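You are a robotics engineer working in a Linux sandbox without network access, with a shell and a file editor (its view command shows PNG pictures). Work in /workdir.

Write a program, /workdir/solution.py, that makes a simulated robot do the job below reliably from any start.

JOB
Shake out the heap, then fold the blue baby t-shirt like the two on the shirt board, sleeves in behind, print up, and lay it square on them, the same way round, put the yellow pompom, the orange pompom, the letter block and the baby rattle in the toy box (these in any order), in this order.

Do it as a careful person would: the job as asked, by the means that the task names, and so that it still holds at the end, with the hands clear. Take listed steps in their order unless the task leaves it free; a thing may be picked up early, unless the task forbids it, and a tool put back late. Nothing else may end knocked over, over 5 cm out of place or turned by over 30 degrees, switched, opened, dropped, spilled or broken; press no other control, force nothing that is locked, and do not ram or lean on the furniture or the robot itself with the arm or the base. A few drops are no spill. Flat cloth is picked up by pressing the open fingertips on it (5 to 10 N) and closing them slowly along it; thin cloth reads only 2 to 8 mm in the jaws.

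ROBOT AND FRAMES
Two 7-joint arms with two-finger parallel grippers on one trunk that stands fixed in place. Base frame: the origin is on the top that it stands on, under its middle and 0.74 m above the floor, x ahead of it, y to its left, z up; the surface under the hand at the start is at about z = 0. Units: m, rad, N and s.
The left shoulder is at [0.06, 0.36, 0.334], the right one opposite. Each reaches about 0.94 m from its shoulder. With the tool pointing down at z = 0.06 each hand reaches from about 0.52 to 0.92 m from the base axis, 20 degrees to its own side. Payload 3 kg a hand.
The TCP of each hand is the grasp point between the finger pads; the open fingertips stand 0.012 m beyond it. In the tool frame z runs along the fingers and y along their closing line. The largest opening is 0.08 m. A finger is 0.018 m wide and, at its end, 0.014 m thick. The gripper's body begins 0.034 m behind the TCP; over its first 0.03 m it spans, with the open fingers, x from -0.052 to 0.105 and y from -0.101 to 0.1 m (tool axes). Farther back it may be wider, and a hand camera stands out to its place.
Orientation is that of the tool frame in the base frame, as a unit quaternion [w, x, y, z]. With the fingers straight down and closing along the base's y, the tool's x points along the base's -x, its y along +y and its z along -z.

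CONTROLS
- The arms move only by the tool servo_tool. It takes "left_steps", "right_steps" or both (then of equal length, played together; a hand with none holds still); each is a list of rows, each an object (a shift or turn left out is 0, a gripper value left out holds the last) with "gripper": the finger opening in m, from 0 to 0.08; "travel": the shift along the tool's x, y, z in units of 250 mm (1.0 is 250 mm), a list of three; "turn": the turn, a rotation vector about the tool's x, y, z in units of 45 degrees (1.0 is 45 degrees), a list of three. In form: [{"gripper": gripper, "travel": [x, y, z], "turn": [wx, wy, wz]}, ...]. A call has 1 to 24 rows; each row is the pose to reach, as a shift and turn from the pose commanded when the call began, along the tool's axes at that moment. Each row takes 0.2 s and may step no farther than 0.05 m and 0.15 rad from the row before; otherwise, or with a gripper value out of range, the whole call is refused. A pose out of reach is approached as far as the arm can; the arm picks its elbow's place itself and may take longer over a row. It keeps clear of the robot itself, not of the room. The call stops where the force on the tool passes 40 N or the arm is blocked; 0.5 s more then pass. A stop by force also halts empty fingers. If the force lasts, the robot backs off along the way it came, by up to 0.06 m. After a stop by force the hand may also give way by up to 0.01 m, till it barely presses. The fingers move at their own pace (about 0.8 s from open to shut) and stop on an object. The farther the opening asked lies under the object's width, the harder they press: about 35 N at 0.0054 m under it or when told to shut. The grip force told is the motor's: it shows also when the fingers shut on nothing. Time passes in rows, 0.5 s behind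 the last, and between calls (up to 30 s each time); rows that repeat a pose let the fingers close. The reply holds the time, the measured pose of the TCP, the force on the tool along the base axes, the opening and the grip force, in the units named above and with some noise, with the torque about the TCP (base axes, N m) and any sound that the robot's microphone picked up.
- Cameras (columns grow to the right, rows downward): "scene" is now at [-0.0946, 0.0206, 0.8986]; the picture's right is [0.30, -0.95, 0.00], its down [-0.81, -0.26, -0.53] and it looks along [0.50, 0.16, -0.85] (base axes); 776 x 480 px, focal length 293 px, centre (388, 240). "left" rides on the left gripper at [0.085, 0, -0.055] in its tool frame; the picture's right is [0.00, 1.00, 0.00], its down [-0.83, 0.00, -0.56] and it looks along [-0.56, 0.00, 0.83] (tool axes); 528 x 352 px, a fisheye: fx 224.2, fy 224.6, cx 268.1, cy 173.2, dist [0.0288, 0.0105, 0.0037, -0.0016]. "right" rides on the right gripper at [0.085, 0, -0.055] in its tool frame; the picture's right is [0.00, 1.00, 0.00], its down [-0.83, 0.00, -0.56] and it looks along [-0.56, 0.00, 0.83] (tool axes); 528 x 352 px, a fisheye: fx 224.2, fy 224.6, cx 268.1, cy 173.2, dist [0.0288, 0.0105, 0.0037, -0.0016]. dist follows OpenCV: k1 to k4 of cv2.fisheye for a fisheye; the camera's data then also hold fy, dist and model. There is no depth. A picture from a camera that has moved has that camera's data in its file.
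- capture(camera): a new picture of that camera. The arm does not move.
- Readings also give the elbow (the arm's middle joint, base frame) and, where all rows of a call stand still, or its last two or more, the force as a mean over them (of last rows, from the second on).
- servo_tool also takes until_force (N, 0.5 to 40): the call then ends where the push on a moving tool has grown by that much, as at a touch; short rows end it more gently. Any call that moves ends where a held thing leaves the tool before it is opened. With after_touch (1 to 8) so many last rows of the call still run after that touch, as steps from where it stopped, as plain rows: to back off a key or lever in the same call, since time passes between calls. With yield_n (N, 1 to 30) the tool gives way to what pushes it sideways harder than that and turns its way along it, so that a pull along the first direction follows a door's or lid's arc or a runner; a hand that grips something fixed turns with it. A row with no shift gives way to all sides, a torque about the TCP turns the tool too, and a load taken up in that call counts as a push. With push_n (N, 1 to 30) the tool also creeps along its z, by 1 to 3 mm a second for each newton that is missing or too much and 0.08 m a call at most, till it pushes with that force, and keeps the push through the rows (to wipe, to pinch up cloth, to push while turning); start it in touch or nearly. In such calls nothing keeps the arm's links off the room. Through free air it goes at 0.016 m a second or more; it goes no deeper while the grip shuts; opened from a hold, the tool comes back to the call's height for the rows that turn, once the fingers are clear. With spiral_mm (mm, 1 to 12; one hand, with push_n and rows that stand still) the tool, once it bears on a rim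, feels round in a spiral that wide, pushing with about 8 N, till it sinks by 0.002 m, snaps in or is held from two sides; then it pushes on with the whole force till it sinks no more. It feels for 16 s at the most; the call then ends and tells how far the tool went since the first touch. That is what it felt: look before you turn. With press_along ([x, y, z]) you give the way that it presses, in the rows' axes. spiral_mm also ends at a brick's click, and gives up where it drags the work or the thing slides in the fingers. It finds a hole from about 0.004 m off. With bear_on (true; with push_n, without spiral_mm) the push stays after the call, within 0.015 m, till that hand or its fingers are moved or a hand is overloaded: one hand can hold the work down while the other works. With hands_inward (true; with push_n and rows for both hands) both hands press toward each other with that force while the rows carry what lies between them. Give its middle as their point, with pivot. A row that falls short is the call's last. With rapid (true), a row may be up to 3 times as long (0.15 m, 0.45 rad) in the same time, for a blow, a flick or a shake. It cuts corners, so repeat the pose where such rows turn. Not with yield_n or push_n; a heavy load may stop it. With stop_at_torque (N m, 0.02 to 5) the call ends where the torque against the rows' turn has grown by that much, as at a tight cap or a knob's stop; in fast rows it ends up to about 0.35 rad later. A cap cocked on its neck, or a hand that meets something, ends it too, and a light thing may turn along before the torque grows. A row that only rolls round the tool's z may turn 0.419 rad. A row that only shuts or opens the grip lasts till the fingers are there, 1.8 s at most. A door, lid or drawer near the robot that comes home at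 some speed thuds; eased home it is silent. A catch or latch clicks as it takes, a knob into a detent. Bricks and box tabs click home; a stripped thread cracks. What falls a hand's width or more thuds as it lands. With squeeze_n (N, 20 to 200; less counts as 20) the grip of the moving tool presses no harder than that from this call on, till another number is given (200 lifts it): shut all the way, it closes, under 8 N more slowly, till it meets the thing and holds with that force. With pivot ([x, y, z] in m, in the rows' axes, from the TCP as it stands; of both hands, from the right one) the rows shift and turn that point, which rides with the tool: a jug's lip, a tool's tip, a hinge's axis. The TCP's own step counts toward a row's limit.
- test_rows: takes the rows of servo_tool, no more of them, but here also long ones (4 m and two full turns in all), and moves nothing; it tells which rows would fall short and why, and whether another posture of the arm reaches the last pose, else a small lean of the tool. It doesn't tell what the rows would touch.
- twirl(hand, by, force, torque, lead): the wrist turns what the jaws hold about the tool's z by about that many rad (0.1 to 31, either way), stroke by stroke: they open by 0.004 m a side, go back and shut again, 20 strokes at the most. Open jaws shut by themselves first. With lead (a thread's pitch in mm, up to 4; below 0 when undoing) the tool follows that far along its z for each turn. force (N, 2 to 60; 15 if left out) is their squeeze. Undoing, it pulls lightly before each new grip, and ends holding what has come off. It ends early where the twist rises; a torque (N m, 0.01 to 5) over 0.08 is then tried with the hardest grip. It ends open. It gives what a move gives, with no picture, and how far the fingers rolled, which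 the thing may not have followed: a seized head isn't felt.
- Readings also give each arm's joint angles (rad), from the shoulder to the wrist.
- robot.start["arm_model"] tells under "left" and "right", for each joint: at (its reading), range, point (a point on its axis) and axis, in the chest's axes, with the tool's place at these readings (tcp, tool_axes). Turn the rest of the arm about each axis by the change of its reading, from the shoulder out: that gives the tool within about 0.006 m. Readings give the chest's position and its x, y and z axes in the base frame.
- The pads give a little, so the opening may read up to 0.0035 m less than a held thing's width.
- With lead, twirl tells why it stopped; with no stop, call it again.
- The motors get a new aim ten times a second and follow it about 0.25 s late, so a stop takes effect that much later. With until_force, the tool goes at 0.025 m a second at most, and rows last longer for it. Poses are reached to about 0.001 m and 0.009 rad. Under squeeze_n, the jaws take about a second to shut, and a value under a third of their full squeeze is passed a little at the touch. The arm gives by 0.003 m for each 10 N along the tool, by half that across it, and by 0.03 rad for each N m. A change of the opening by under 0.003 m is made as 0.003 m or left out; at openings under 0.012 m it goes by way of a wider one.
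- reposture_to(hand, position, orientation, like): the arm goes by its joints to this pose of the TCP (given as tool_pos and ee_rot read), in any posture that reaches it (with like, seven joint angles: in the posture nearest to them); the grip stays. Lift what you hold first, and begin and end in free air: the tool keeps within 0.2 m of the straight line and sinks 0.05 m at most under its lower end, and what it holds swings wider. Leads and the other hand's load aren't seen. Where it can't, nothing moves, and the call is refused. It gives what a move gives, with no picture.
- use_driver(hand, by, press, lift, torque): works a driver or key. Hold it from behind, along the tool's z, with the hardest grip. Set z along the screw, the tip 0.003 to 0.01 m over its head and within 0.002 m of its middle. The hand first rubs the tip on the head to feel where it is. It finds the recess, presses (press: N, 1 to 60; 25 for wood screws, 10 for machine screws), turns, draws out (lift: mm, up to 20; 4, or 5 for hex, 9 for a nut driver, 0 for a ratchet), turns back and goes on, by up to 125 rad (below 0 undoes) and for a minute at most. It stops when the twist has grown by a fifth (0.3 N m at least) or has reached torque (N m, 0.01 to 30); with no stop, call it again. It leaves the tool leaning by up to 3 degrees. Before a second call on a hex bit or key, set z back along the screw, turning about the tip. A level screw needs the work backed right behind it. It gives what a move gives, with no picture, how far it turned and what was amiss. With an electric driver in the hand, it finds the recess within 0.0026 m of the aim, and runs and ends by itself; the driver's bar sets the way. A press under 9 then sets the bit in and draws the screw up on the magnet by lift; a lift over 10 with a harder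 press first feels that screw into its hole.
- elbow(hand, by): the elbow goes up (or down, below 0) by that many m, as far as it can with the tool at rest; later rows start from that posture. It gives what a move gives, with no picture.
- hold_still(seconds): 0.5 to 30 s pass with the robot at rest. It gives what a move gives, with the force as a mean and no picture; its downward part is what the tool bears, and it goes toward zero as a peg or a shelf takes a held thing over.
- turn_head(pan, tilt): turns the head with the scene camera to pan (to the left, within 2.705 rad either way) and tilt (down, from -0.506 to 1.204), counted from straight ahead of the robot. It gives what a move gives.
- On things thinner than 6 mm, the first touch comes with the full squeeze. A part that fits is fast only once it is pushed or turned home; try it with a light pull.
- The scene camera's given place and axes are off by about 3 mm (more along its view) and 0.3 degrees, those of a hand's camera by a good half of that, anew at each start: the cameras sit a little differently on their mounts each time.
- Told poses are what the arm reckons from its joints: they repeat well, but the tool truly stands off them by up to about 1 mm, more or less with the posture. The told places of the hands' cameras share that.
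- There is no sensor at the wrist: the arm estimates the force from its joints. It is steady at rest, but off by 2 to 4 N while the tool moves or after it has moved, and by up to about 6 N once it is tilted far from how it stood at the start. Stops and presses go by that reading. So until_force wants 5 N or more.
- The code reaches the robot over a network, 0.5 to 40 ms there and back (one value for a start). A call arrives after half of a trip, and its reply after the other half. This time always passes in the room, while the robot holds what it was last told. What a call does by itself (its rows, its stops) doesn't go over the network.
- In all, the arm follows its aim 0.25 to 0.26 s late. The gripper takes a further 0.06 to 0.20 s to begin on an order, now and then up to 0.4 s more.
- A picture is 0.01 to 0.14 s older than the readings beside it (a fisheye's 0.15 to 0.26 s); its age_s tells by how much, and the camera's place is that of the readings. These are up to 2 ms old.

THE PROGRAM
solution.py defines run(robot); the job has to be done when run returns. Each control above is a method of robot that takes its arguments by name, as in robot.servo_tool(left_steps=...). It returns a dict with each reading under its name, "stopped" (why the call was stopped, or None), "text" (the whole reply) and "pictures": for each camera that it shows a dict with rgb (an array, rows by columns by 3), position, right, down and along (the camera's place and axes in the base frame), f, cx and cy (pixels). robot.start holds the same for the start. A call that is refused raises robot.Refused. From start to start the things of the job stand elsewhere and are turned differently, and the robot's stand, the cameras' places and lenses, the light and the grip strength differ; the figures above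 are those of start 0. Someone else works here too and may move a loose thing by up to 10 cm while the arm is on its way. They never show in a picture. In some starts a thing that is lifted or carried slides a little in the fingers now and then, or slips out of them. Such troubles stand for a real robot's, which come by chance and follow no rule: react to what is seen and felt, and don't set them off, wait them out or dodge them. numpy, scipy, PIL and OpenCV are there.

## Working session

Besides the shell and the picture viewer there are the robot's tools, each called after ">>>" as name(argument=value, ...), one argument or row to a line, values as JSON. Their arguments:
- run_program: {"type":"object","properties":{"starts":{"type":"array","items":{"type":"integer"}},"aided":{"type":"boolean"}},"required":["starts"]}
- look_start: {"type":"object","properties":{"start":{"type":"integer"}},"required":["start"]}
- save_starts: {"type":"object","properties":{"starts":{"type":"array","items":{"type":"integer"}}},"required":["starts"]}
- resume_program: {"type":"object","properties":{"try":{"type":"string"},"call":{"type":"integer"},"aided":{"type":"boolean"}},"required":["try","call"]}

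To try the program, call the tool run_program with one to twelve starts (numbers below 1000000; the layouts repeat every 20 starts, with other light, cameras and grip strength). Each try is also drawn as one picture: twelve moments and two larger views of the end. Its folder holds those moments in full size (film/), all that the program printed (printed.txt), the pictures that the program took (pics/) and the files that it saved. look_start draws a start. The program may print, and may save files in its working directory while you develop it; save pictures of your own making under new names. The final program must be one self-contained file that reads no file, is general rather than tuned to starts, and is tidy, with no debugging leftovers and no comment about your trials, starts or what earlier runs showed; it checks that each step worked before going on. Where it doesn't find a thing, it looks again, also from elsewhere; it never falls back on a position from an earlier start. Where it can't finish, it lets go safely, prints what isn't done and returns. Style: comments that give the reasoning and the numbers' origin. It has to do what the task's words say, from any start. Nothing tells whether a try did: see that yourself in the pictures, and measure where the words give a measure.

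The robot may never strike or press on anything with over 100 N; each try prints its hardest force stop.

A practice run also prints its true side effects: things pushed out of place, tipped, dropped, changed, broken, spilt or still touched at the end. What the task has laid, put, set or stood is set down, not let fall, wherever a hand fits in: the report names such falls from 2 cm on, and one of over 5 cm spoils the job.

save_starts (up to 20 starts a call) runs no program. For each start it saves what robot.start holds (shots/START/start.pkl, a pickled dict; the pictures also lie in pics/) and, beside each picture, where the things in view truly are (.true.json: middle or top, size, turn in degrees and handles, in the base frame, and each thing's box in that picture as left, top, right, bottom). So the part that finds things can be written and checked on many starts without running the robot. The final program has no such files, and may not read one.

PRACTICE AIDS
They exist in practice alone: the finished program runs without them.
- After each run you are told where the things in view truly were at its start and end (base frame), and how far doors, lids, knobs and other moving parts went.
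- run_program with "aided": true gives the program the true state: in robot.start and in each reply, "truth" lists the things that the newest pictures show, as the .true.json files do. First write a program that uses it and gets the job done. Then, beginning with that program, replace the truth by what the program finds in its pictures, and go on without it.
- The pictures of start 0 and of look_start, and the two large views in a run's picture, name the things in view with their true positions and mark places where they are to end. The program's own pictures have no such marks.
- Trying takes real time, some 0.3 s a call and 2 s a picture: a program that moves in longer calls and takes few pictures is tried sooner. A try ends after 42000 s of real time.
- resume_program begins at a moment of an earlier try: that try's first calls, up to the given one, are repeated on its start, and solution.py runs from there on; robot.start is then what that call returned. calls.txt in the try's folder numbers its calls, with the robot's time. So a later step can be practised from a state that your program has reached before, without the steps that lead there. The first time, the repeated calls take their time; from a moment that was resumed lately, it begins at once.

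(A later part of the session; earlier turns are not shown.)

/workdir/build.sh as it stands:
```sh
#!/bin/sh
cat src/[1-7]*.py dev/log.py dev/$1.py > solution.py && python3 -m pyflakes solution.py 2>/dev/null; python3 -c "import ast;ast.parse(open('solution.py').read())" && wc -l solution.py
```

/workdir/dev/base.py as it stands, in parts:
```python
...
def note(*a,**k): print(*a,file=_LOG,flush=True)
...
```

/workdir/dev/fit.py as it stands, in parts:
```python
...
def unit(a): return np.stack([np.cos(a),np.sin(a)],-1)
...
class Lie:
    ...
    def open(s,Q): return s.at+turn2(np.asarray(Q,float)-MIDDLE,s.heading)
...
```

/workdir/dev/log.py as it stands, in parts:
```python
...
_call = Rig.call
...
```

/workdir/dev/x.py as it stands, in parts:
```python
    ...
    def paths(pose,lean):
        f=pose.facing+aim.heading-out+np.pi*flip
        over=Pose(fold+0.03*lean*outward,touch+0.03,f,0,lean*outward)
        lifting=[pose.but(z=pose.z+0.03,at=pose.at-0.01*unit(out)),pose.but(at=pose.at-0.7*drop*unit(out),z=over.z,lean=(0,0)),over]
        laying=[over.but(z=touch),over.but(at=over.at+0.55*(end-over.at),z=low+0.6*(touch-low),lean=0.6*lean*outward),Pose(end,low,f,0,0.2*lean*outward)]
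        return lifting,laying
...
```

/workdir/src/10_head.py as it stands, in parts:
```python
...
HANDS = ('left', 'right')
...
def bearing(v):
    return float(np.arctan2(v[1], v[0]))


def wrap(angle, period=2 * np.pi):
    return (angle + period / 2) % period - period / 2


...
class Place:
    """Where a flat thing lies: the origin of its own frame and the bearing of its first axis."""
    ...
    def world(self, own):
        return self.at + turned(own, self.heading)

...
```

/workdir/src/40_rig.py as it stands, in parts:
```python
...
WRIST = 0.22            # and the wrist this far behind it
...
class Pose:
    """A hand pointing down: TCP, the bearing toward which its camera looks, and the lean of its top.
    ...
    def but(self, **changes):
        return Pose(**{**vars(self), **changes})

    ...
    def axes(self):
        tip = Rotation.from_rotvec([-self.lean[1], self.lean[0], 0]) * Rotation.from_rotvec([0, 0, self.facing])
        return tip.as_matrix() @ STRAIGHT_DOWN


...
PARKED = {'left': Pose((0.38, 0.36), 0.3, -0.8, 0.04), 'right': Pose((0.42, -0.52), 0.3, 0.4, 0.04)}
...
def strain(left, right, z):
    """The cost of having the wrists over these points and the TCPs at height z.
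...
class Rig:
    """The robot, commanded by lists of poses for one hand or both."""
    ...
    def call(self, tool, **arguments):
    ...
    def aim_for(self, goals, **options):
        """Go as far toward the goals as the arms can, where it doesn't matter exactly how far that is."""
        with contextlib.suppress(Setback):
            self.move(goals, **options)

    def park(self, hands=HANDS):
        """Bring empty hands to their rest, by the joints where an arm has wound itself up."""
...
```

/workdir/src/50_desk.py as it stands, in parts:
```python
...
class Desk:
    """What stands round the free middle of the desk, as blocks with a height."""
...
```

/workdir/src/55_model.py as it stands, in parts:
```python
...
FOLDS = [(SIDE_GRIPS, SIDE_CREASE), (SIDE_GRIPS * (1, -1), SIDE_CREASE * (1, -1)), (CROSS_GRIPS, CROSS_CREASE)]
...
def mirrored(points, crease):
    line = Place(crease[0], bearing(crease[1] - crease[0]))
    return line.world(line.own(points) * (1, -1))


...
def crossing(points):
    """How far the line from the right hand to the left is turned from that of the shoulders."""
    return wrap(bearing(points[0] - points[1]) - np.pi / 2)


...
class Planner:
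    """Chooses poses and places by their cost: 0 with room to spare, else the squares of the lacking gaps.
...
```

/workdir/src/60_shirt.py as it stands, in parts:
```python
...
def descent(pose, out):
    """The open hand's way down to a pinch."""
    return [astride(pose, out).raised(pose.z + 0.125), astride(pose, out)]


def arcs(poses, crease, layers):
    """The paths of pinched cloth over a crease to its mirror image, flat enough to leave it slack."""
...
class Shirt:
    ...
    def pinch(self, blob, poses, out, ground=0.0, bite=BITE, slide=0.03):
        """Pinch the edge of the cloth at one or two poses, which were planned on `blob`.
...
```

```bash
cd /workdir; cat > dev/e11.py <<'EOF'
import traceback,re
LIKE={'left':{0:[0.0,-0.7,0,2.8,0,1.05,-0.8],30:[0.61,-0.83,-0.58,2.78,-0.46,1.15,-0.41],45:[0.84,-0.97,-0.78,2.75,-0.66,1.26,-0.24],60:[1.03,-1.15,-0.91,2.73,-0.82,1.42,-0.09],-30:[-0.61,-0.83,0.58,2.78,0.46,1.15,-1.2]},
'right':{0:[-0.42,-0.43,0,2.6,0,0.97,-0.82],30:[0.46,-0.64,-0.83,2.57,-0.52,1.09,-0.4],45:[0.69,-0.83,-1.01,2.55,-0.73,1.22,-0.24],60:[0.85,-1.05,-1.09,2.52,-0.9,1.39,-0.1]}}
def probe(g,goals):
    stages=[];paths={h:[] for h in goals}; n=len(goals['left'])
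    full=g.paths(goals,0.12,0.45); ends=[len(g.paths({h:goals[h][:k+1] for h in goals},0.12,0.45)['left']) for k in range(n)]
    idx=list(range(len(full['left'])))
    while len(idx)>24: idx.remove([i for i in idx if i+1 not in ends][::2][len(idx)%3])
    t=_call(g,'test_rows',**{h+'_steps':g.rows(h,[full[h][i] for i in idx]) for h in goals})['text']
    out=[]
    for h,rows,why in re.findall(r'(left|right) hand would fall short: row ([\d, ]+) \(row \d+: ([^;]*)',t):
        out.append((h,sorted({int(np.searchsorted(ends,idx[int(r)-1]+1)) for r in rows.split(',')}),why))
    return out
def run(robot):
    g=Rig(robot); g.park()
    sl,sr=[(0,0),(30,30),(60,60),(0,45),(45,0),(-30,45)][LANE-900]
    for h,s in zip(HANDS,(sl,sr)):
        p=PARKED[h]; x,y,z,w=Rotation.from_matrix(p.axes()).as_quat()
        try: g.call('reposture_to',hand=h,position=[*p.at,p.z],orientation=[w,x,y,z],like=LIKE[h][s])
        except Setback as e: note(e)
        note(h,s,g.state[h+'_elbow'],g.state[h+'_joint angles'])
    d=Desk(Place((0.47,0.6),0),Place((0.45,-0.9),0),0.5); P=Planner(d); F=open('data.jsonl','w'); n=0; t0=time.time()
    for (x,y),hd in itertools.product([(0.44,-0.06),(0.44,-0.14),(0.36,-0.1),(0.52,-0.1)],range(0,360,20)):
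        place=Place(np.array((x,y))-0.17*unit(np.radians(hd)),np.radians(hd))
        for k,(grips,crease) in enumerate(FOLDS):
            grips,crease=place.world(grips),place.world(crease); out=bearing(grips[0]-mirrored(grips[0],crease)); ok=False
            for pts in (grips,grips[::-1]):
                if abs(crossing(pts))>2.0: continue
                for poses in P.pinch(pts,out,then=mirrored(pts,crease))[1][:4]:
                    A=arcs(poses,crease,3); line=unit(bearing(pts[0]-pts[1])); G={}
                    for h,sg in zip(HANDS,(1,-1)):
                        D=descent(poses[h],out); G[h]=[D[0].but(at=D[0].at+0.07*sg*line,z=0.2),*D,A[h][2],A[h][-1]]
                    r=probe(g,G); n+=1
                    print(json.dumps([x,y,hd,k,round(np.degrees(crossing(pts))),[round(float(p.lean@unit(p.facing)),2) for p in poses.values()],r]),file=F,flush=True)
                    if not any(s>0 for _,st,_ in r for s in st): ok=True; break
                if ok: break
        if time.time()-t0>1500: break
    note('calls',n,time.time()-t0)
    g.aim_for({'left':Pose((0.4,0.05),0.2,-1),'right':Pose((0.5,-0.22),0.2,1)})
    for h in HANDS: note(h,g.state[h+'_elbow'],g.state[h+'_joint angles'])
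    g.aim_for(PARKED)
    for h in HANDS: note(h,g.state[h+'_elbow'],g.state[h+'_joint angles'])
EOF
./build.sh e11
```

```text
1637 solution.py
```

>>> run_program(
  starts=[900,901,902,903,904,905],
  aided=true,
)

```text
start 900: the program ran to its end; ended at 34 s after 417 calls; force stops 0; side effects: none; picture: runs/020_start900/film.png
truly, at the start (base frame, m): blue baby t-shirt middle [0.462, -0.074, 0.03], its own corners (two of the hem, then the upper outer ends) [[0.477, -0.103, 0.001], [0.414, -0.128, 0.002], [0.385, -0.109, 0.001], [0.524, -0.021, 0.001]], the middle of its top edge [0.426, -0.087, 0.034], 22% lying open; pompom middle [0.229, 0.216, 0.028], turned 178.0 degrees; toy box top [0.472, 0.169, 0.01], turned -92.0 degrees; pompom middle [0.245, 0.131, 0.028], turned -92.0 degrees; letter block middle [0.339, 0.235, 0.024], turned -84.0 degrees; baby rattle middle [0.335, 0.131, 0.021], turned -98.0 degrees; toy box middle [0.472, 0.169, 0.031], turned -92.0 degrees; sewing tub middle [0.678, 0.202, 0.035], turned -90.0 degrees; toy board middle [0.382, 0.171, 0.003], turned -92.0 degrees
truly, at the end (base frame, m): blue baby t-shirt middle [0.462, -0.074, 0.03], its own corners (two of the hem, then the upper outer ends) [[0.477, -0.103, 0.001], [0.414, -0.128, 0.002], [0.385, -0.109, 0.001], [0.524, -0.021, 0.001]], the middle of its top edge [0.426, -0.087, 0.034], 22% lying open; pompom middle [0.229, 0.216, 0.028], turned 178.0 degrees; toy box top [0.472, 0.169, 0.01], turned -92.0 degrees; pompom middle [0.245, 0.131, 0.028], turned -92.0 degrees; letter block middle [0.339, 0.235, 0.024], turned -84.0 degrees; baby rattle middle [0.335, 0.131, 0.021], turned -98.0 degrees; folded baby t-shirt middle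 [0.449, -0.544, 0.036], turned -87.0 degrees; folded baby t-shirt middle [0.457, -0.542, 0.016], turned -89.0 degrees; shirt board middle [0.453, -0.541, 0.003], turned -88.0 degrees; toy board middle [0.382, 0.171, 0.003], turned -92.0 degrees; toy box middle [0.472, 0.169, 0.031], turned -92.0 degrees; sewing tub middle [0.678, 0.202, 0.035], turned -90.0 degrees

start 901: the program ran to its end; ended at 30 s after 416 calls; force stops 0; side effects: none; picture: runs/020_start901/film.png
truly, at the start (base frame, m): blue baby t-shirt middle [0.462, -0.074, 0.03], its own corners (two of the hem, then the upper outer ends) [[0.477, -0.103, 0.001], [0.414, -0.128, 0.002], [0.385, -0.109, 0.001], [0.524, -0.022, 0.001]], the middle of its top edge [0.426, -0.087, 0.034], 22% lying open; pompom middle [0.247, 0.216, 0.028], turned -87.0 degrees; toy box top [0.474, 0.176, 0.01], turned -87.0 degrees; pompom middle [0.251, 0.121, 0.028], turned -87.0 degrees; letter block middle [0.336, 0.232, 0.024], turned -79.0 degrees; baby rattle middle [0.341, 0.128, 0.021], turned -93.0 degrees; light switch rocker middle [0.786, 0.4, 0.453], turned to 7.0 degrees (shut -7.0, open 7.0); sewing tub middle [0.679, 0.18, 0.035], turned -90.0 degrees; toy box middle [0.474, 0.176, 0.031], turned -87.0 degrees; toy board middle [0.384, 0.172, 0.003], turned -87.0 degrees
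truly, at the end (base frame, m): blue baby t-shirt middle [0.462, -0.074, 0.03], its own corners (two of the hem, then the upper outer ends) [[0.477, -0.103, 0.001], [0.414, -0.128, 0.002], [0.385, -0.109, 0.001], [0.524, -0.022, 0.001]], the middle of its top edge [0.426, -0.087, 0.034], 22% lying open; pompom middle [0.247, 0.216, 0.028], turned -87.0 degrees; toy box top [0.474, 0.176, 0.01], turned -87.0 degrees; pompom middle [0.251, 0.121, 0.028], turned -87.0 degrees; letter block middle [0.336, 0.232, 0.024], turned -79.0 degrees; baby rattle middle [0.341, 0.128, 0.021], turned -93.0 degrees; folded baby t-shirt middle [0.463, -0.451, 0.036], turned -98.0 degrees; folded baby t-shirt middle [0.468, -0.458, 0.016], turned -100.0 degrees; shirt board middle [0.467, -0.449, 0.003], turned -99.0 degrees; toy box middle [0.474, 0.176, 0.031], turned -87.0 degrees; toy board middle [0.384, 0.172, 0.003], turned -87.0 degrees; light switch rocker middle [0.786, 0.4, 0.453], turned to 7.0 degrees (shut -7.0, open 7.0); sewing tub middle [0.679, 0.18, 0.035], turned -90.0 degrees
truly, parts that move: light switch rocker turns from -7 (shut) to 7 (open) degrees: 7 at the start, 7 to 7 on the way, 7 at the end

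start 902: the program ran to its end; ended at 34 s after 416 calls; force stops 0; side effects: none; picture: runs/020_start902/film.png
truly, at the start (base frame, m): blue baby t-shirt middle [0.416, 0.024, 0.034], its own corners (two of the hem, then the upper outer ends) [[0.455, -0.024, 0.002], [0.44, 0.005, 0.002], [0.467, 0.103, 0.006], [0.326, -0.014, 0.001]], the middle of its top edge [0.373, 0.103, 0.007], 23% lying open; pompom middle [0.204, 0.305, 0.028], turned -90.0 degrees; toy box top [0.429, 0.255, 0.01], turned -90.0 degrees; pompom middle [0.204, 0.21, 0.028], turned -90.0 degrees; letter block middle [0.294, 0.317, 0.024], turned -82.0 degrees; baby rattle middle [0.278, 0.227, 0.021], turned 83.0 degrees; light switch rocker middle [0.735, 0.5, 0.453], turned to 7.0 degrees (shut -7.0, open 7.0); toy box middle [0.429, 0.255, 0.031], turned -90.0 degrees; toy board middle [0.339, 0.255, 0.003], turned -90.0 degrees; sewing tub middle [0.629, 0.28, 0.035], turned -90.0 degrees
truly, at the end (base frame, m): blue baby t-shirt middle [0.416, 0.024, 0.034], its own corners (two of the hem, then the upper outer ends) [[0.455, -0.024, 0.002], [0.44, 0.005, 0.002], [0.467, 0.103, 0.006], [0.326, -0.014, 0.001]], the middle of its top edge [0.373, 0.103, 0.007], 23% lying open; pompom middle [0.204, 0.305, 0.028], turned -90.0 degrees; toy box top [0.429, 0.255, 0.01], turned -90.0 degrees; pompom middle [0.204, 0.21, 0.028], turned -90.0 degrees; letter block middle [0.294, 0.317, 0.024], turned -82.0 degrees; baby rattle middle [0.278, 0.227, 0.021], turned 83.0 degrees; toy box middle [0.429, 0.255, 0.031], turned -90.0 degrees; toy board middle [0.339, 0.255, 0.003], turned -90.0 degrees; folded baby t-shirt middle [0.387, -0.342, 0.036],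 turned -85.0 degrees; folded baby t-shirt middle [0.394, -0.339, 0.016], turned -87.0 degrees; shirt board middle [0.391, -0.34, 0.003], turned -86.0 degrees; sewing tub middle [0.629, 0.28, 0.035], turned -90.0 degrees; light switch rocker middle [0.735, 0.5, 0.453], turned to 7.0 degrees (shut -7.0, open 7.0)
truly, parts that move: light switch rocker turns from -7 (shut) to 7 (open) degrees: 7 at the start, 7 to 7 on the way, 7 at the end

start 903: the program ran to its end; ended at 28 s after 421 calls; force stops 0; side effects: none; picture: runs/020_start903/film.png
truly, at the start (base frame, m): blue baby t-shirt middle [0.446, -0.086, 0.03], its own corners (two of the hem, then the upper outer ends) [[0.431, -0.057, 0.001], [0.494, -0.032, 0.002], [0.523, -0.051, 0.001], [0.384, -0.138, 0.002]], the middle of its top edge [0.482, -0.073, 0.034], 22% lying open; pompom middle [0.243, 0.236, 0.028], turned -91.0 degrees; toy box top [0.467, 0.184, 0.01], turned -91.0 degrees; pompom middle [0.242, 0.141, 0.028], turned -91.0 degrees; letter block middle [0.333, 0.247, 0.024], turned -83.0 degrees; baby rattle middle [0.332, 0.143, 0.021], turned -97.0 degrees; light switch rocker middle [0.786, 0.4, 0.453], turned to 7.0 degrees (shut -7.0, open 7.0); toy box middle [0.467, 0.184, 0.031], turned -91.0 degrees; sewing tub middle [0.677, 0.201, 0.035], turned -90.0 degrees; toy board middle [0.377, 0.185, 0.003], turned -91.0 degrees
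truly, at the end (base frame, m): blue baby t-shirt middle [0.446, -0.086, 0.03], its own corners (two of the hem, then the upper outer ends) [[0.431, -0.057, 0.001], [0.494, -0.032, 0.002], [0.523, -0.051, 0.001], [0.384, -0.138, 0.002]], the middle of its top edge [0.482, -0.073, 0.034], 22% lying open; pompom middle [0.243, 0.236, 0.028], turned -91.0 degrees; toy box top [0.467, 0.184, 0.01], turned -91.0 degrees; pompom middle [0.242, 0.141, 0.028], turned -91.0 degrees; letter block middle [0.333, 0.247, 0.024], turned -83.0 degrees; baby rattle middle [0.332, 0.143, 0.021], turned -97.0 degrees; folded baby t-shirt middle [0.482, -0.539, 0.036], turned -79.0 degrees; folded baby t-shirt middle [0.489, -0.532, 0.016], turned -80.0 degrees; shirt board middle [0.486, -0.536, 0.003], turned -79.0 degrees; toy box middle [0.467, 0.184, 0.031], turned -91.0 degrees; toy board middle [0.377, 0.185, 0.003], turned -91.0 degrees; light switch rocker middle [0.786, 0.4, 0.453], turned to 7.0 degrees (shut -7.0, open 7.0); sewing tub middle [0.677, 0.201, 0.035], turned -90.0 degrees
truly, parts that move: light switch rocker turns from -7 (shut) to 7 (open) degrees: 7 at the start, 7 to 7 on the way, 7 at the end

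start 904: the program ran to its end; ended at 24 s after 420 calls; force stops 0; side effects: none; picture: runs/020_start904/film.png
truly, at the start (base frame, m): blue baby t-shirt middle [0.446, -0.085, 0.03], its own corners (two of the hem, then the upper outer ends) [[0.431, -0.057, 0.001], [0.494, -0.032, 0.002], [0.523, -0.051, 0.001], [0.384, -0.138, 0.002]], the middle of its top edge [0.482, -0.073, 0.034], 22% lying open; pompom middle [0.228, 0.243, 0.028], turned -15.0 degrees; toy box top [0.469, 0.186, 0.01], turned -87.0 degrees; pompom middle [0.258, 0.12, 0.028], turned 9.0 degrees; letter block middle [0.331, 0.242, 0.024], turned -79.0 degrees; baby rattle middle [0.336, 0.138, 0.021], turned -93.0 degrees; sewing tub middle [0.679, 0.18, 0.035], turned -90.0 degrees; light switch rocker middle [0.785, 0.4, 0.453], turned to 7.0 degrees (shut -7.0, open 7.0); toy box middle [0.469, 0.186, 0.031], turned -87.0 degrees; toy board middle [0.379, 0.182, 0.003], turned -87.0 degrees
truly, at the end (base frame, m): blue baby t-shirt middle [0.446, -0.085, 0.03], its own corners (two of the hem, then the upper outer ends) [[0.431, -0.057, 0.001], [0.494, -0.032, 0.002], [0.523, -0.051, 0.001], [0.384, -0.138, 0.002]], the middle of its top edge [0.482, -0.073, 0.034], 22% lying open; pompom middle [0.228, 0.243, 0.028], turned -15.0 degrees; toy box top [0.469, 0.186, 0.01], turned -87.0 degrees; pompom middle [0.258, 0.12, 0.028], turned 9.0 degrees; letter block middle [0.331, 0.242, 0.024], turned -79.0 degrees; baby rattle middle [0.336, 0.138, 0.021], turned -93.0 degrees; folded baby t-shirt middle [0.47, -0.411, 0.036], turned -87.0 degrees; folded baby t-shirt middle [0.478, -0.408, 0.016], turned -88.0 degrees; shirt board middle [0.474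, -0.408, 0.003], turned -88.0 degrees; toy box middle [0.469, 0.186, 0.031], turned -87.0 degrees; toy board middle [0.379, 0.182, 0.003], turned -87.0 degrees; light switch rocker middle [0.785, 0.4, 0.453], turned to 7.0 degrees (shut -7.0, open 7.0); sewing tub middle [0.679, 0.18, 0.035], turned -90.0 degrees
truly, parts that move: light switch rocker turns from -7 (shut) to 7 (open) degrees: 7 at the start, 7 to 7 on the way, 7 at the end

start 905: the program ran to its end; ended at 32 s after 422 calls; force stops 0; side effects: none; picture: runs/020_start905/film.png
truly, at the start (base frame, m): blue baby t-shirt middle [0.416, -0.076, 0.034], its own corners (two of the hem, then the upper outer ends) [[0.455, -0.124, 0.002], [0.44, -0.095, 0.002], [0.467, 0.002, 0.006], [0.326, -0.114, 0.001]], the middle of its top edge [0.373, 0.003, 0.007], 23% lying open; pompom middle [0.197, 0.217, 0.028], turned -95.0 degrees; toy box top [0.416, 0.146, 0.01], turned -95.0 degrees; pompom middle [0.194, 0.131, 0.028], turned -85.0 degrees; letter block middle [0.288, 0.22, 0.024], turned -87.0 degrees; baby rattle middle [0.278, 0.117, 0.021], turned -101.0 degrees; light switch rocker middle [0.736, 0.4, 0.453], turned to 7.0 degrees (shut -7.0, open 7.0); toy box middle [0.416, 0.146, 0.031], turned -95.0 degrees; sewing tub middle [0.629, 0.18, 0.035], turned -90.0 degrees; toy board middle [0.327, 0.154, 0.003], turned -95.0 degrees
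truly, at the end (base frame, m): blue baby t-shirt middle [0.416, -0.076, 0.034], its own corners (two of the hem, then the upper outer ends) [[0.455, -0.124, 0.002], [0.44, -0.095, 0.002], [0.467, 0.002, 0.006], [0.326, -0.114, 0.001]], the middle of its top edge [0.373, 0.003, 0.007], 23% lying open; pompom middle [0.197, 0.217, 0.028], turned -95.0 degrees; toy box top [0.416, 0.146, 0.01], turned -95.0 degrees; pompom middle [0.194, 0.131, 0.028], turned -85.0 degrees; letter block middle [0.288, 0.22, 0.024], turned -87.0 degrees; baby rattle middle [0.278, 0.117, 0.021], turned -101.0 degrees; folded baby t-shirt middle [0.427, -0.523, 0.036], turned -94.0 degrees; folded baby t-shirt middle [0.432, -0.527, 0.016], turned -96.0 degrees; shirt board middle [0.431, -0.521, 0.003], turned -95.0 degrees; toy box middle [0.416, 0.146, 0.031], turned -95.0 degrees; toy board middle [0.327, 0.154, 0.003], turned -95.0 degrees; light switch rocker middle [0.736, 0.4, 0.453], turned to 7.0 degrees (shut -7.0, open 7.0); sewing tub middle [0.629, 0.18, 0.035], turned -90.0 degrees
truly, parts that move: light switch rocker turns from -7 (shut) to 7 (open) degrees: 7 at the start, 7 to 7 on the way, 7 at the end
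```

```bash
cd /workdir; cat > dev/t_post.py <<'EOF'
import json,sys,collections,glob
for d in sorted(glob.glob(f'/workdir/runs/{sys.argv[1]}_start*')):
    R=[json.loads(l) for l in open(d+'/data.jsonl')]; ok={}; tr=0; why=collections.Counter()
    for x,y,hd,k,cr,le,r in R:
        good=not any(s>0 for _,st,_ in r for s in st); ok[x,y,hd,k]=ok.get((x,y,hd,k),False) or good
        tr+= good and bool(r)
    for x,y,hd,k,cr,le,r in R:
        if not ok[x,y,hd,k]:
            for h,st,w in r:
                if any(s>0 for s in st): why[(h[0],'side' if k<2 else 'cross','pinch' if min(s for s in st if s>0)<3 else 'end',w[-14:] if 'joint' not in w else w[:10])]+=1
    print(d[-3:],'transit fails',tr,'of',sum(ok.values()),why.most_common(7))
    for x,y in dict.fromkeys((r[0],r[1]) for r in R):
        print('  ',x,y,' '.join(''.join(c if ok.get((x,y,hd,k)) else '.' for k,c in enumerate('abX')) for hd in range(0,360,20)))
    print(''.join(l for l in open(d+'/log.txt') if '#' not in l))
EOF
echo "              $(for h in $(seq 0 20 340); do printf '%-4s' $h; done)"; python3 dev/t_post.py 020
```

```text
              0   20  40  60  80  100 120 140 160 180 200 220 240 260 280 300 320 340 
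900 transit fails 6 of 188 [(('r', 'cross', 'pinch', "e robot's body"), 22), (('r', 'side', 'pinch', "e robot's body"), 18), (('r', 'cross', 'pinch', 'joint 2, 4'), 13), (('l', 'side', 'pinch', 'm is stretched'), 13), (('r', 'side', 'pinch', 'joint 2, 4'), 12), (('l', 'cross', 'end', ' the other arm'), 10), (('l', 'cross', 'end', 'joint 1, 2'), 8)]
   0.44 -0.06 abX abX abX abX abX abX abX abX ab. abX abX abX abX abX a.X abX abX abX
   0.44 -0.14 abX abX a.X abX abX abX ab. ab. ab. ab. abX abX abX a.X a.X ab. abX abX
   0.36 -0.1 abX abX abX abX .bX .bX abX .b. ab. ab. ab. abX abX a.X a.X a.. abX abX
   0.52 -0.1 abX abX abX a.X abX abX ab. ab. ab. abX .bX abX abX abX abX ab. ab. abX
left 0 [-0.082, 0.3599, 0.6279] [-0.002, -0.705, 0.0, 2.803, 0.0, 1.04, -0.803]
right 0 [0.0061, -0.339, 0.6551] [-0.4, -0.433, -0.017, 2.606, -0.012, 0.967, -0.806]
calls 411 724.6026237010956
left [0.1039, 0.3091, 0.654] [0.295, -0.056, 0.447, 2.51, 0.045, 0.686, -0.291]
right [0.1221, -0.3338, 0.654] [-0.007, -0.052, 0.319, 2.506, 0.028, 0.684, -0.714]
left [-0.0829, 0.3599, 0.628] [-0.002, -0.709, 0.0, 2.805, 0.005, 1.044, -0.805]
right [0.007, -0.3409, 0.6562] [-0.393, -0.429, -0.031, 2.602, -0.016, 0.972, -0.81]

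901 transit fails 21 of 191 [(('r', 'cross', 'pinch', "e robot's body"), 23), (('r', 'side', 'pinch', "e robot's body"), 20), (('l', 'side', 'pinch', 'm is stretched'), 15), (('r', 'cross', 'pinch', 'joint 2, 4'), 12), (('r', 'side', 'pinch', 'joint 2, 4'), 12), (('r', 'side', 'end', ' the other arm'), 9), (('r', 'cross', 'pinch', ' the other arm'), 5)]
   0.44 -0.06 abX abX abX abX abX abX abX abX ab. ab. abX abX abX abX abX abX abX abX
   0.44 -0.14 abX abX a.X abX abX abX abX ab. ab. ab. abX abX abX a.X a.X abX abX abX
   0.36 -0.1 abX abX abX abX .bX .bX abX .bX ab. ab. ab. abX abX a.X a.X a.. abX abX
   0.52 -0.1 abX abX abX a.X abX abX ab. ab. a.X abX .bX abX abX abX abX ab. ab. abX
left 30 [-0.0691, 0.4959, 0.601] [0.576, -0.817, -0.557, 2.782, -0.442, 1.129, -0.429]
right 30 [-0.0401, -0.47, 0.6251] [0.426, -0.618, -0.799, 2.578, -0.49, 1.079, -0.424]
calls 410 750.2875893115997
left [0.112, 0.32, 0.654] [1.049, -0.056, -0.311, 2.515, -0.017, 0.682, -0.248]
right [0.129, -0.3509, 0.6531] [0.995, -0.059, -0.689, 2.508, -0.056, 0.679, -0.649]
left [-0.0681, 0.4943, 0.6029] [0.574, -0.808, -0.55, 2.775, -0.436, 1.134, -0.436]
right [-0.038, -0.47, 0.6251] [0.429, -0.613, -0.803, 2.573, -0.489, 1.079, -0.428]

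902 transit fails 20 of 189 [(('r', 'cross', 'pinch', "e robot's body"), 22), (('r', 'side', 'pinch', "e robot's body"), 21), (('l', 'side', 'pinch', 'm is stretched'), 15), (('r', 'cross', 'pinch', 'joint 2, 4'), 13), (('r', 'side', 'pinch', 'joint 2, 4'), 13), (('l', 'cross', 'pinch', 'm is stretched'), 8), (('l', 'side', 'pinch', 'joint 2, 4'), 7)]
   0.44 -0.06 abX abX abX abX abX abX abX ab. ab. ab. abX abX abX abX a.X abX abX abX
   0.44 -0.14 abX abX a.X abX abX abX abX ab. ab. ab. abX abX abX a.X a.X ab. abX abX
   0.36 -0.1 abX abX abX abX .bX .bX abX .bX ab. ab. ab. abX abX a.X a.X a.. abX abX
   0.52 -0.1 abX abX abX a.X abX abX ab. ab. abX abX .bX abX abX abX abX ab. ab. abX
left 60 [-0.0299, 0.609, 0.5251] [0.981, -1.096, -0.881, 2.737, -0.773, 1.372, -0.138]
right 60 [-0.0541, -0.5859, 0.5409] [0.81, -0.988, -1.075, 2.536, -0.857, 1.339, -0.126]
calls 410 735.9955153465271
left [0.1621, 0.371, 0.644] [2.119, -0.243, -1.4, 2.496, -0.368, 0.726, 0.01]
right [0.185, -0.5192, 0.59] [1.815, -0.641, -1.508, 2.449, -0.831, 0.935, -0.105]
left [-0.0297, 0.609, 0.526] [0.979, -1.094, -0.883, 2.738, -0.777, 1.365, -0.14]
right [-0.0561, -0.5829, 0.5421] [0.801, -0.983, -1.072, 2.534, -0.843, 1.339, -0.136]

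903 transit fails 19 of 189 [(('r', 'cross', 'pinch', "e robot's body"), 26), (('r', 'side', 'pinch', "e robot's body"), 21), (('l', 'side', 'pinch', 'm is stretched'), 19), (('r', 'side', 'pinch', 'joint 2, 4'), 12), (('r', 'cross', 'pinch', 'joint 2, 4'), 10), (('r', 'side', 'end', ' the other arm'), 8), (('l', 'cross', 'pinch', 'm is stretched'), 8)]
   0.44 -0.06 abX abX abX abX abX abX abX abX ab. ab. abX abX abX abX abX abX abX abX
   0.44 -0.14 abX abX a.X abX abX abX abX ab. ab. ab. .bX abX abX a.X a.X ab. abX abX
   0.36 -0.1 abX abX abX abX .bX .bX abX .bX ab. ab. ab. abX abX a.X a.X a.. abX abX
   0.52 -0.1 abX abX a.X a.X abX abX ab. ab. abX abX .bX abX abX abX abX ab. ab. abX
left 0 [-0.0799, 0.3648, 0.6291] [0.024, -0.7, -0.023, 2.798, -0.021, 1.047, -0.782]
right 45 [-0.0519, -0.5337, 0.5871] [0.658, -0.803, -0.984, 2.557, -0.7, 1.199, -0.26]
calls 415 693.5268471240997
left [0.103, 0.3101, 0.6542] [0.318, -0.058, 0.424, 2.513, 0.042, 0.675, -0.288]
right [0.1449, -0.3988, 0.647] [1.674, -0.199, -1.381, 2.489, -0.3, 0.717, -0.471]
left [-0.083, 0.362, 0.6281] [0.01, -0.707, -0.01, 2.801, -0.007, 1.044, -0.801]
right [-0.0529, -0.5308, 0.5881] [0.648, -0.792, -0.986, 2.559, -0.686, 1.192, -0.267]

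904 transit fails 8 of 187 [(('r', 'cross', 'pinch', "e robot's body"), 26), (('r', 'side', 'pinch', "e robot's body"), 19), (('l', 'side', 'pinch', 'm is stretched'), 14), (('r', 'cross', 'pinch', 'joint 2, 4'), 13), (('r', 'side', 'pinch', 'joint 2, 4'), 10), (('l', 'cross', 'end', ' the other arm'), 9), (('r', 'side', 'end', ' the other arm'), 8)]
   0.44 -0.06 abX abX abX abX abX abX abX abX ab. ab. abX abX abX abX a.X abX abX abX
   0.44 -0.14 abX abX a.X abX abX abX ab. ab. ab. ab. abX abX abX a.X a.X ab. abX abX
   0.36 -0.1 abX abX abX abX .bX .bX abX .b. ab. ab. ab. abX abX a.X a.X a.. abX abX
   0.52 -0.1 abX abX abX a.X abX abX ab. ab. ab. abX .bX abX abX abX abX ab. ab. abX
left 45 [-0.0532, 0.5559, 0.5701] [0.796, -0.939, -0.749, 2.759, -0.618, 1.234, -0.272]
right 0 [0.006, -0.3391, 0.6549] [-0.396, -0.433, -0.021, 2.604, -0.01, 0.972, -0.806]
calls 414 743.8492329120636
left [0.1189, 0.325, 0.653] [1.491, -0.066, -0.752, 2.512, -0.068, 0.688, -0.216]
right [0.123, -0.335, 0.6539] [-0.012, -0.051, 0.323, 2.508, 0.03, 0.684, -0.719]
left [-0.0528, 0.56, 0.566] [0.806, -0.953, -0.756, 2.763, -0.632, 1.243, -0.262]
right [0.0041, -0.3389, 0.655] [-0.396, -0.44, -0.026, 2.609, -0.01, 0.967, -0.808]

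905 transit fails 21 of 192 [(('r', 'side', 'pinch', "e robot's body"), 25), (('r', 'cross', 'pinch', "e robot's body"), 18), (('l', 'side', 'pinch', 'm is stretched'), 15), (('r', 'side', 'pinch', 'joint 2, 4'), 10), (('r', 'side', 'end', ' the other arm'), 7), (('l', 'side', 'pinch', 'joint 2, 4'), 7), (('r', 'cross', 'pinch', 'joint 2, 4'), 7)]
   0.44 -0.06 abX abX abX abX abX abX abX abX abX ab. abX abX abX abX a.X abX abX abX
   0.44 -0.14 abX abX a.X abX abX abX abX ab. abX ab. .bX abX abX a.X a.X abX abX abX
   0.36 -0.1 abX abX abX abX .bX .bX abX .bX ab. ab. ab. abX abX a.X a.X a.. abX abX
   0.52 -0.1 abX abX abX a.X abX abX ab. ab. abX abX .bX abX abX abX abX ab. ab. abX
left -30 [-0.0689, 0.229, 0.604] [-0.559, -0.806, 0.543, 2.779, 0.421, 1.131, -1.148]
right 45 [-0.0512, -0.5339, 0.5871] [0.661, -0.798, -0.988, 2.552, -0.693, 1.199, -0.262]
calls 416 712.8680121898651
left [0.0379, 0.2378, 0.6359] [-0.674, -0.337, 1.436, 2.492, 0.496, 0.759, -0.618]
right [0.1461, -0.4021, 0.646] [1.67, -0.211, -1.379, 2.499, -0.33, 0.71, -0.452]
left [-0.0689, 0.2331, 0.606] [-0.546, -0.794, 0.527, 2.78, 0.419, 1.121, -1.155]
right [-0.053, -0.5339, 0.5869] [0.654, -0.801, -0.99, 2.555, -0.689, 1.199, -0.265]
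```

```bash
cd /workdir; cat dev/t_fit2.py dev/t_data.py; cat > dev/t_chk.py <<'EOF'
import sys; exec(open('/workdir/t_plan.py').read().split("if __name__")[0])
R=[json.loads(l) for s in (900,904) for l in open(f'/workdir/runs/020_start{s}/data.jsonl')]; D=[]
for x,y,hd,k,cr,le,r in R:
    place=Place(np.array((x,y))-0.17*unit(np.radians(hd)),np.radians(hd)); grips,crease=map(place.world,FOLDS[k]); out=bearing(grips[0]-mirrored(grips[0],crease))
    pts=min((grips,grips[::-1]),key=lambda p:abs(np.degrees(crossing(p))-cr))
    facing=out+np.pi/2*np.sign(wrap(bearing(pts[0]-pts[1])-out)); leans=[le[0]*unit(facing+np.pi),le[1]*unit(facing)]
    bad={s for _,st,_ in r for s in st}; why=[(h[0],w[-12:]) for h,st,w in r]
    a=[p+0.02*unit(out)+WRIST*l for p,l in zip(pts,leans)]; b=[mirrored(p,crease)+WRIST*l for p,l in zip(pts,leans)]
    D.append((np.sqrt(strain(*a,0.015)),2 in bad,k,'pinch',why,cr,le))
    if 2 not in bad: D.append((np.sqrt(strain(*b,0.03)),4 in bad,k,'end',why,cr,le))
for lo,hi in zip([0,.005,.01,.015,.02,.025,.03,.035,.04,.05,.06],[.005,.01,.015,.02,.025,.03,.035,.04,.05,.06,9]):
    print(lo,[ (sum(d[1] for d in D if lo<=d[0]<hi and (d[2]==2)==c),sum(1 for d in D if lo<=d[0]<hi and (d[2]==2)==c)) for c in (0,1)])
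EOF
python3 dev/t_chk.py
```

```text
exec(open('dev/t_data.py').read().split("if __name__")[0])
from scipy.optimize import minimize
X=[];Y=[];K=[]
for d,o in zip(D,ok):
    # drop failures that begin on the approach, above the raised pose
    m=re.findall(r'(left|right) hand would fall short: row ([\d, ]+)',d[5])
    if not o:
        if not m: continue
        r=min(int(x[1].split(',')[0]) for x in m)
        if d[4]['right'][r-1]['z']>0.145: continue
    st=[1,3] if d[0]<3 else [1,1]
    F=[]
    for j in st:
        w=[d[3][h][j]['at']+WRIST*d[3][h][j]['lean'] for h in HANDS]; f=[]
        for sh,a,b in ((SHOULDER['left'],w[0],w[1]),(SHOULDER['right'],w[1],w[0])):
            arm,ot=a-sh,b-sh; re_=length(arm); ne=arm*np.clip(arm@ot/re_**2,0,1)
            f.append([re_,-re_,length(ot),length(ot-ne),length(w[0]-w[1]),length(a)])
        F.append(f)
    X.append(F);Y.append(o);K.append(d[0])
X=np.array(X);Y=np.array(Y);K=np.array(K); print(X.shape,Y.mean())
def cost(p): 
    return (np.exp(p[6:12])*np.maximum(p[:6]-X,0)**2).sum((1,2,3))*np.where(K==3,0.5,1)
def nll(p):
    P=np.clip(0.98*np.exp(-cost(p)/0.04**2),1e-3,1); return -(Y*np.log(P)+~Y*np.log(1-P)).mean()
p0=np.r_[0.3,-0.77,0.27,0.21,0.25,0.25,np.log([1,1,1,0.3,0.3,1])]
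q=p0.copy(); q[10:]=-9; print('old',nll(q))
p0[1]=-0.785; p0[6:]=np.log([0.1,10,0.1,0.05,0.03,0.1]); r=minimize(nll,p0,method='L-BFGS-B',bounds=[(0.2,0.4),(-0.82,-0.74),(0.15,0.4),(0.1,0.35),(0.15,0.35),(0.15,0.35)]+[(-6,4)]*6); print(r.fun,r.x[:6],np.exp(r.x[6:]))
for name,p in (('fit',r.x),):
    c=np.sqrt(cost(p)); b=[0,0.005,0.015,0.025,0.035,0.05,0.065,0.08,0.1,0.13,1]
    for kk in range(4): print(kk,' '.join(f'{lo:.3f}:{Y[m].mean():.2f}({m.sum()})' for lo,hi in zip(b,b[1:]) if (m:=(K==kk)&(c>=lo)&(c<hi)).any()))
for p in ([0.33,-0.782,0.255,0.2,0.26,0.2,0.12,10,0.5,0.03,0.06,0.3],[0.33,-0.785,0.25,0.2,0.26,0.2,0.1,12,0.5,0.01,0.06,0.1],[0.33,-0.785,0.25,0.2,0.25,0.2,0.1,12,0.5,0.01,0.1,0.1]):
    p=np.array(p); p[6:]=np.log(p[6:]); print(nll(p))
    c=np.sqrt(cost(p))
    for kk in range(4): print(kk,' '.join(f'{lo:.3f}:{Y[m].mean():.2f}({m.sum()})' for lo,hi in zip(b,b[1:8]) if (m:=(K==kk)&(c>=lo)&(c<hi)).any()))
import pickle,glob,re,collections,numpy as np
for f in sorted(glob.glob('src/[1-5]*.py')): exec(open(f).read())
np.set_printoptions(precision=3,suppress=True,linewidth=200)
D=[d for f in glob.glob('runs/015_*/data.pkl') for d in pickle.load(open(f,'rb'))]
ok=np.array(['every row is in reach' in d[5] for d in D])
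if __name__=='__main__':
    print(len(D),ok.mean())
    c=collections.Counter(re.sub(r'[-\d.]+','#',d[5])[:170] for d,o in zip(D,ok) if not o)
    for k,v in c.most_common(14): print(v,k)
    print([d[5] for d,o in zip(D,ok) if not o][5])
    def cost(d):
        return np.sqrt(sum(strain(*[d[3][h][j]['at']+WRIST*d[3][h][j]['lean'] for h in HANDS],0.02) for j in ([1,3] if d[0]<3 else [1])))
    c=np.array([cost(d) for d in D]); k=np.array([d[0] for d in D])
    b=[0,0.005,0.015,0.025,0.035,0.05,0.065,0.08,0.1,0.13,1]
    for kk in range(4): print(kk,' '.join(f'{lo:.3f}:{ok[m].mean():.2f}({m.sum()})' for lo,hi in zip(b,b[1:]) if (m:=(k==kk)&(c>=lo)&(c<hi)).any()))
0 [(10, 342), (10, 92)]
0.005 [(16, 77), (14, 63)]
0.01 [(8, 73), (18, 54)]
0.015 [(24, 57), (26, 66)]
0.02 [(26, 63), (6, 23)]
0.025 [(15, 40), (25, 38)]
0.03 [(31, 63), (5, 25)]
0.035 [(10, 12), (25, 37)]
0.04 [(64, 69), (30, 46)]
0.05 [(12, 12), (4, 12)]
0.06 [(20, 20), (28, 28)]
```

```bash
cd /workdir; cat > dev/e12.py <<'EOF'
import traceback,re,pickle
def run(robot):
    g=Rig(robot); g.park(); rng=np.random.default_rng(LANE); D=[]; t0=time.time()
    while time.time()-t0<780:
        mid=np.array([rng.uniform(0.24,0.62),rng.uniform(-0.32,0.12)]); cr=rng.uniform(-1.9,1.9)
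        close=rng.random()<0.5; P=[]
        def pair(mid,cr,apart,dev,leans,z):
            l=unit(cr+np.pi/2)
            return {h:Pose(mid+s*apart/2*l,z,cr-s*np.pi/2+d,None,le) for h,s,d,le in zip(HANDS,(1,-1),dev,leans)}
        goals={h:[] for h in HANDS}; w=pair(mid,cr,0.36,(0,0),np.zeros((2,2)),0.12)
        m0=0.6*np.array([0.45,-0.05])+0.4*mid; w=pair(m0,cr*0.8,0.38,(0,0),np.zeros((2,2)),0.15)
        path=g.paths(w,0.2,0.6); idx=np.unique(np.linspace(0,len(path['left'])-1,4).round().astype(int))
        rows={h:[path[h][i] for i in idx] for h in HANDS}; S=[]
        while len(rows['left'])<23:
            c=cr+rng.normal()*0.2; dev=np.zeros(2) if rng.random()<0.6 else np.full(2,rng.uniform(-0.6,0.6)) if close else rng.uniform(-0.8,0.8,2)
            f=[c-np.pi/2+dev[0],c+np.pi/2+dev[1]]
            leans=[-unit(a)*rng.uniform(-0.1 if close else -0.4,0.42) for a in f] if rng.random()<0.7 else [unit(rng.uniform(0,7))*rng.uniform(0,0.45)-0.12*close*unit(a) for a in f]
            p=pair(mid+rng.normal(size=2)*0.03,c,rng.uniform(0.11,0.15) if close else rng.uniform(0.18,0.26),dev,leans,rng.choice([0.015,0.035]))
            S.append((len(rows['left'])+1,p))
            for h in HANDS: rows[h]+=[p[h],w[h]]
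        rows={h:rows[h][:24] for h in HANDS}
        try: t=_call(g,'test_rows',**{h+'_steps':g.rows(h,rows[h]) for h in HANDS})['text']
        except Setback as e:
            n=16; rows={h:rows[h][:n] for h in HANDS}; S=[s for s in S if s[0]<=n]
            try: t=_call(g,'test_rows',**{h+'_steps':g.rows(h,rows[h]) for h in HANDS})['text']
            except Setback as e: note(e); continue
        D.append((t,[(k,{h:vars(p[h]) for h in HANDS}) for k,p in S]))
    pickle.dump(D,open('data.pkl','wb')); note(len(D))
EOF
./build.sh e12
```

```text
1623 solution.py
```

>>> run_program(
  starts=[900,920,940],
  aided=true,
)

```text
start 900: the program ran to its end; ended at 15 s after 262 calls; force stops 0; side effects: none; picture: runs/021_start900/film.png
truly, at the start (base frame, m): blue baby t-shirt middle [0.462, -0.074, 0.03], its own corners (two of the hem, then the upper outer ends) [[0.477, -0.103, 0.001], [0.414, -0.128, 0.002], [0.385, -0.109, 0.001], [0.524, -0.021, 0.001]], the middle of its top edge [0.426, -0.087, 0.034], 22% lying open; pompom middle [0.229, 0.216, 0.028], turned 178.0 degrees; toy box top [0.472, 0.169, 0.01], turned -92.0 degrees; pompom middle [0.245, 0.131, 0.028], turned -92.0 degrees; letter block middle [0.339, 0.235, 0.024], turned -84.0 degrees; baby rattle middle [0.335, 0.131, 0.021], turned -98.0 degrees; toy box middle [0.472, 0.169, 0.031], turned -92.0 degrees; sewing tub middle [0.678, 0.202, 0.035], turned -90.0 degrees; toy board middle [0.382, 0.171, 0.003], turned -92.0 degrees
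truly, at the end (base frame, m): blue baby t-shirt middle [0.462, -0.074, 0.03], its own corners (two of the hem, then the upper outer ends) [[0.477, -0.103, 0.001], [0.414, -0.128, 0.002], [0.385, -0.109, 0.001], [0.524, -0.021, 0.001]], the middle of its top edge [0.426, -0.087, 0.034], 22% lying open; pompom middle [0.229, 0.216, 0.028], turned 178.0 degrees; toy box top [0.472, 0.169, 0.01], turned -92.0 degrees; pompom middle [0.245, 0.131, 0.028], turned -92.0 degrees; letter block middle [0.339, 0.235, 0.024], turned -84.0 degrees; baby rattle middle [0.335, 0.131, 0.021], turned -98.0 degrees; folded baby t-shirt middle [0.449, -0.544, 0.036], turned -87.0 degrees; folded baby t-shirt middle [0.457, -0.542, 0.016], turned -89.0 degrees; shirt board middle [0.453, -0.541, 0.003], turned -88.0 degrees; toy box middle [0.472, 0.169, 0.031], turned -92.0 degrees; toy board middle [0.382, 0.171, 0.003], turned -92.0 degrees; sewing tub middle [0.678, 0.202, 0.035], turned -90.0 degrees

start 920: the program ran to its end; ended at 10 s after 267 calls; force stops 0; side effects: none; picture: runs/021_start920/film.png
truly, at the start (base frame, m): blue baby t-shirt middle [0.462, -0.074, 0.03], its own corners (two of the hem, then the upper outer ends) [[0.477, -0.103, 0.001], [0.414, -0.128, 0.002], [0.385, -0.109, 0.001], [0.524, -0.021, 0.001]], the middle of its top edge [0.426, -0.087, 0.034], 22% lying open; pompom middle [0.229, 0.216, 0.028], turned 178.0 degrees; toy box top [0.472, 0.169, 0.01], turned -92.0 degrees; pompom middle [0.245, 0.131, 0.028], turned -92.0 degrees; letter block middle [0.339, 0.235, 0.024], turned -84.0 degrees; baby rattle middle [0.335, 0.131, 0.021], turned -98.0 degrees; toy box middle [0.472, 0.169, 0.031], turned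 -92.0 degrees; sewing tub middle [0.678, 0.202, 0.035], turned -90.0 degrees; light switch rocker middle [0.785, 0.4, 0.453], turned to 7.0 degrees (shut -7.0, open 7.0); toy board middle [0.382, 0.171, 0.003], turned -92.0 degrees
truly, at the end (base frame, m): blue baby t-shirt middle [0.462, -0.074, 0.03], its own corners (two of the hem, then the upper outer ends) [[0.477, -0.103, 0.001], [0.414, -0.128, 0.002], [0.385, -0.109, 0.001], [0.524, -0.021, 0.001]], the middle of its top edge [0.426, -0.087, 0.034], 22% lying open; pompom middle [0.229, 0.216, 0.028], turned 178.0 degrees; toy box top [0.472, 0.169, 0.01], turned -92.0 degrees; pompom middle [0.245, 0.131, 0.028], turned -92.0 degrees; letter block middle [0.339, 0.235, 0.024], turned -84.0 degrees; baby rattle middle [0.335, 0.131, 0.021], turned -98.0 degrees; folded baby t-shirt middle [0.449, -0.544, 0.036], turned -87.0 degrees; folded baby t-shirt middle [0.457, -0.542, 0.016], turned -89.0 degrees; shirt board middle [0.453, -0.541, 0.003], turned -88.0 degrees; toy board middle [0.382, 0.171, 0.003], turned -92.0 degrees; toy box middle [0.472, 0.169, 0.031], turned -92.0 degrees; light switch rocker middle [0.785, 0.4, 0.453], turned to 7.0 degrees (shut -7.0, open 7.0); sewing tub middle [0.678, 0.202, 0.035], turned -90.0 degrees
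truly, parts that move: light switch rocker turns from -7 (shut) to 7 (open) degrees: 7 at the start, 7 to 7 on the way, 7 at the end

start 940: the program ran to its end; ended at 7 s after 284 calls; force stops 0; side effects: none; picture: runs/021_start940/film.png
truly, at the start (base frame, m): blue baby t-shirt middle [0.462, -0.074, 0.03], its own corners (two of the hem, then the upper outer ends) [[0.477, -0.103, 0.001], [0.414, -0.128, 0.002], [0.385, -0.109, 0.001], [0.524, -0.022, 0.001]], the middle of its top edge [0.426, -0.087, 0.034], 22% lying open; pompom middle [0.229, 0.216, 0.028], turned 178.0 degrees; toy box top [0.472, 0.168, 0.01], turned -92.0 degrees; pompom middle [0.245, 0.13, 0.028], turned -92.0 degrees; letter block middle [0.339, 0.235, 0.024], turned -84.0 degrees; baby rattle middle [0.335, 0.131, 0.021], turned -98.0 degrees; light switch rocker middle [0.786, 0.4, 0.453], turned to 7.0 degrees (shut -7.0, open 7.0); sewing tub middle [0.678, 0.201, 0.035], turned -90.0 degrees; toy box middle [0.472, 0.168, 0.031], turned -92.0 degrees; door lever middle [0.822, 0.761, 0.281], turned to -0.0 degrees (shut 0.0, open 40.0); toy board middle [0.382, 0.171, 0.003], turned -92.0 degrees
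truly, at the end (base frame, m): blue baby t-shirt middle [0.462, -0.074, 0.03], its own corners (two of the hem, then the upper outer ends) [[0.477, -0.103, 0.001], [0.414, -0.128, 0.002], [0.385, -0.109, 0.001], [0.524, -0.022, 0.001]], the middle of its top edge [0.426, -0.087, 0.034], 22% lying open; pompom middle [0.229, 0.216, 0.028], turned 178.0 degrees; toy box top [0.472, 0.168, 0.01], turned -92.0 degrees; pompom middle [0.245, 0.13, 0.028], turned -92.0 degrees; letter block middle [0.339, 0.235, 0.024], turned -84.0 degrees; baby rattle middle [0.335, 0.131, 0.021], turned -98.0 degrees; folded baby t-shirt middle [0.449, -0.544, 0.036], turned -87.0 degrees; folded baby t-shirt middle [0.456, -0.542, 0.016], turned -89.0 degrees; shirt board middle [0.453, -0.541, 0.003], turned -88.0 degrees; toy board middle [0.382, 0.171, 0.003], turned -92.0 degrees; toy box middle [0.472, 0.168, 0.031], turned -92.0 degrees; light switch rocker middle [0.786, 0.4, 0.453], turned to 7.0 degrees (shut -7.0, open 7.0); sewing tub middle [0.678, 0.201, 0.035], turned -90.0 degrees
truly, parts that move: light switch rocker turns from -7 (shut) to 7 (open) degrees: 7 at the start, 7 to 7 on the way, 7 at the end; door lever turns from 0 (shut) to 40 (open) degrees: -0 at the start, -0 to -0 on the way, -0 at the end
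```

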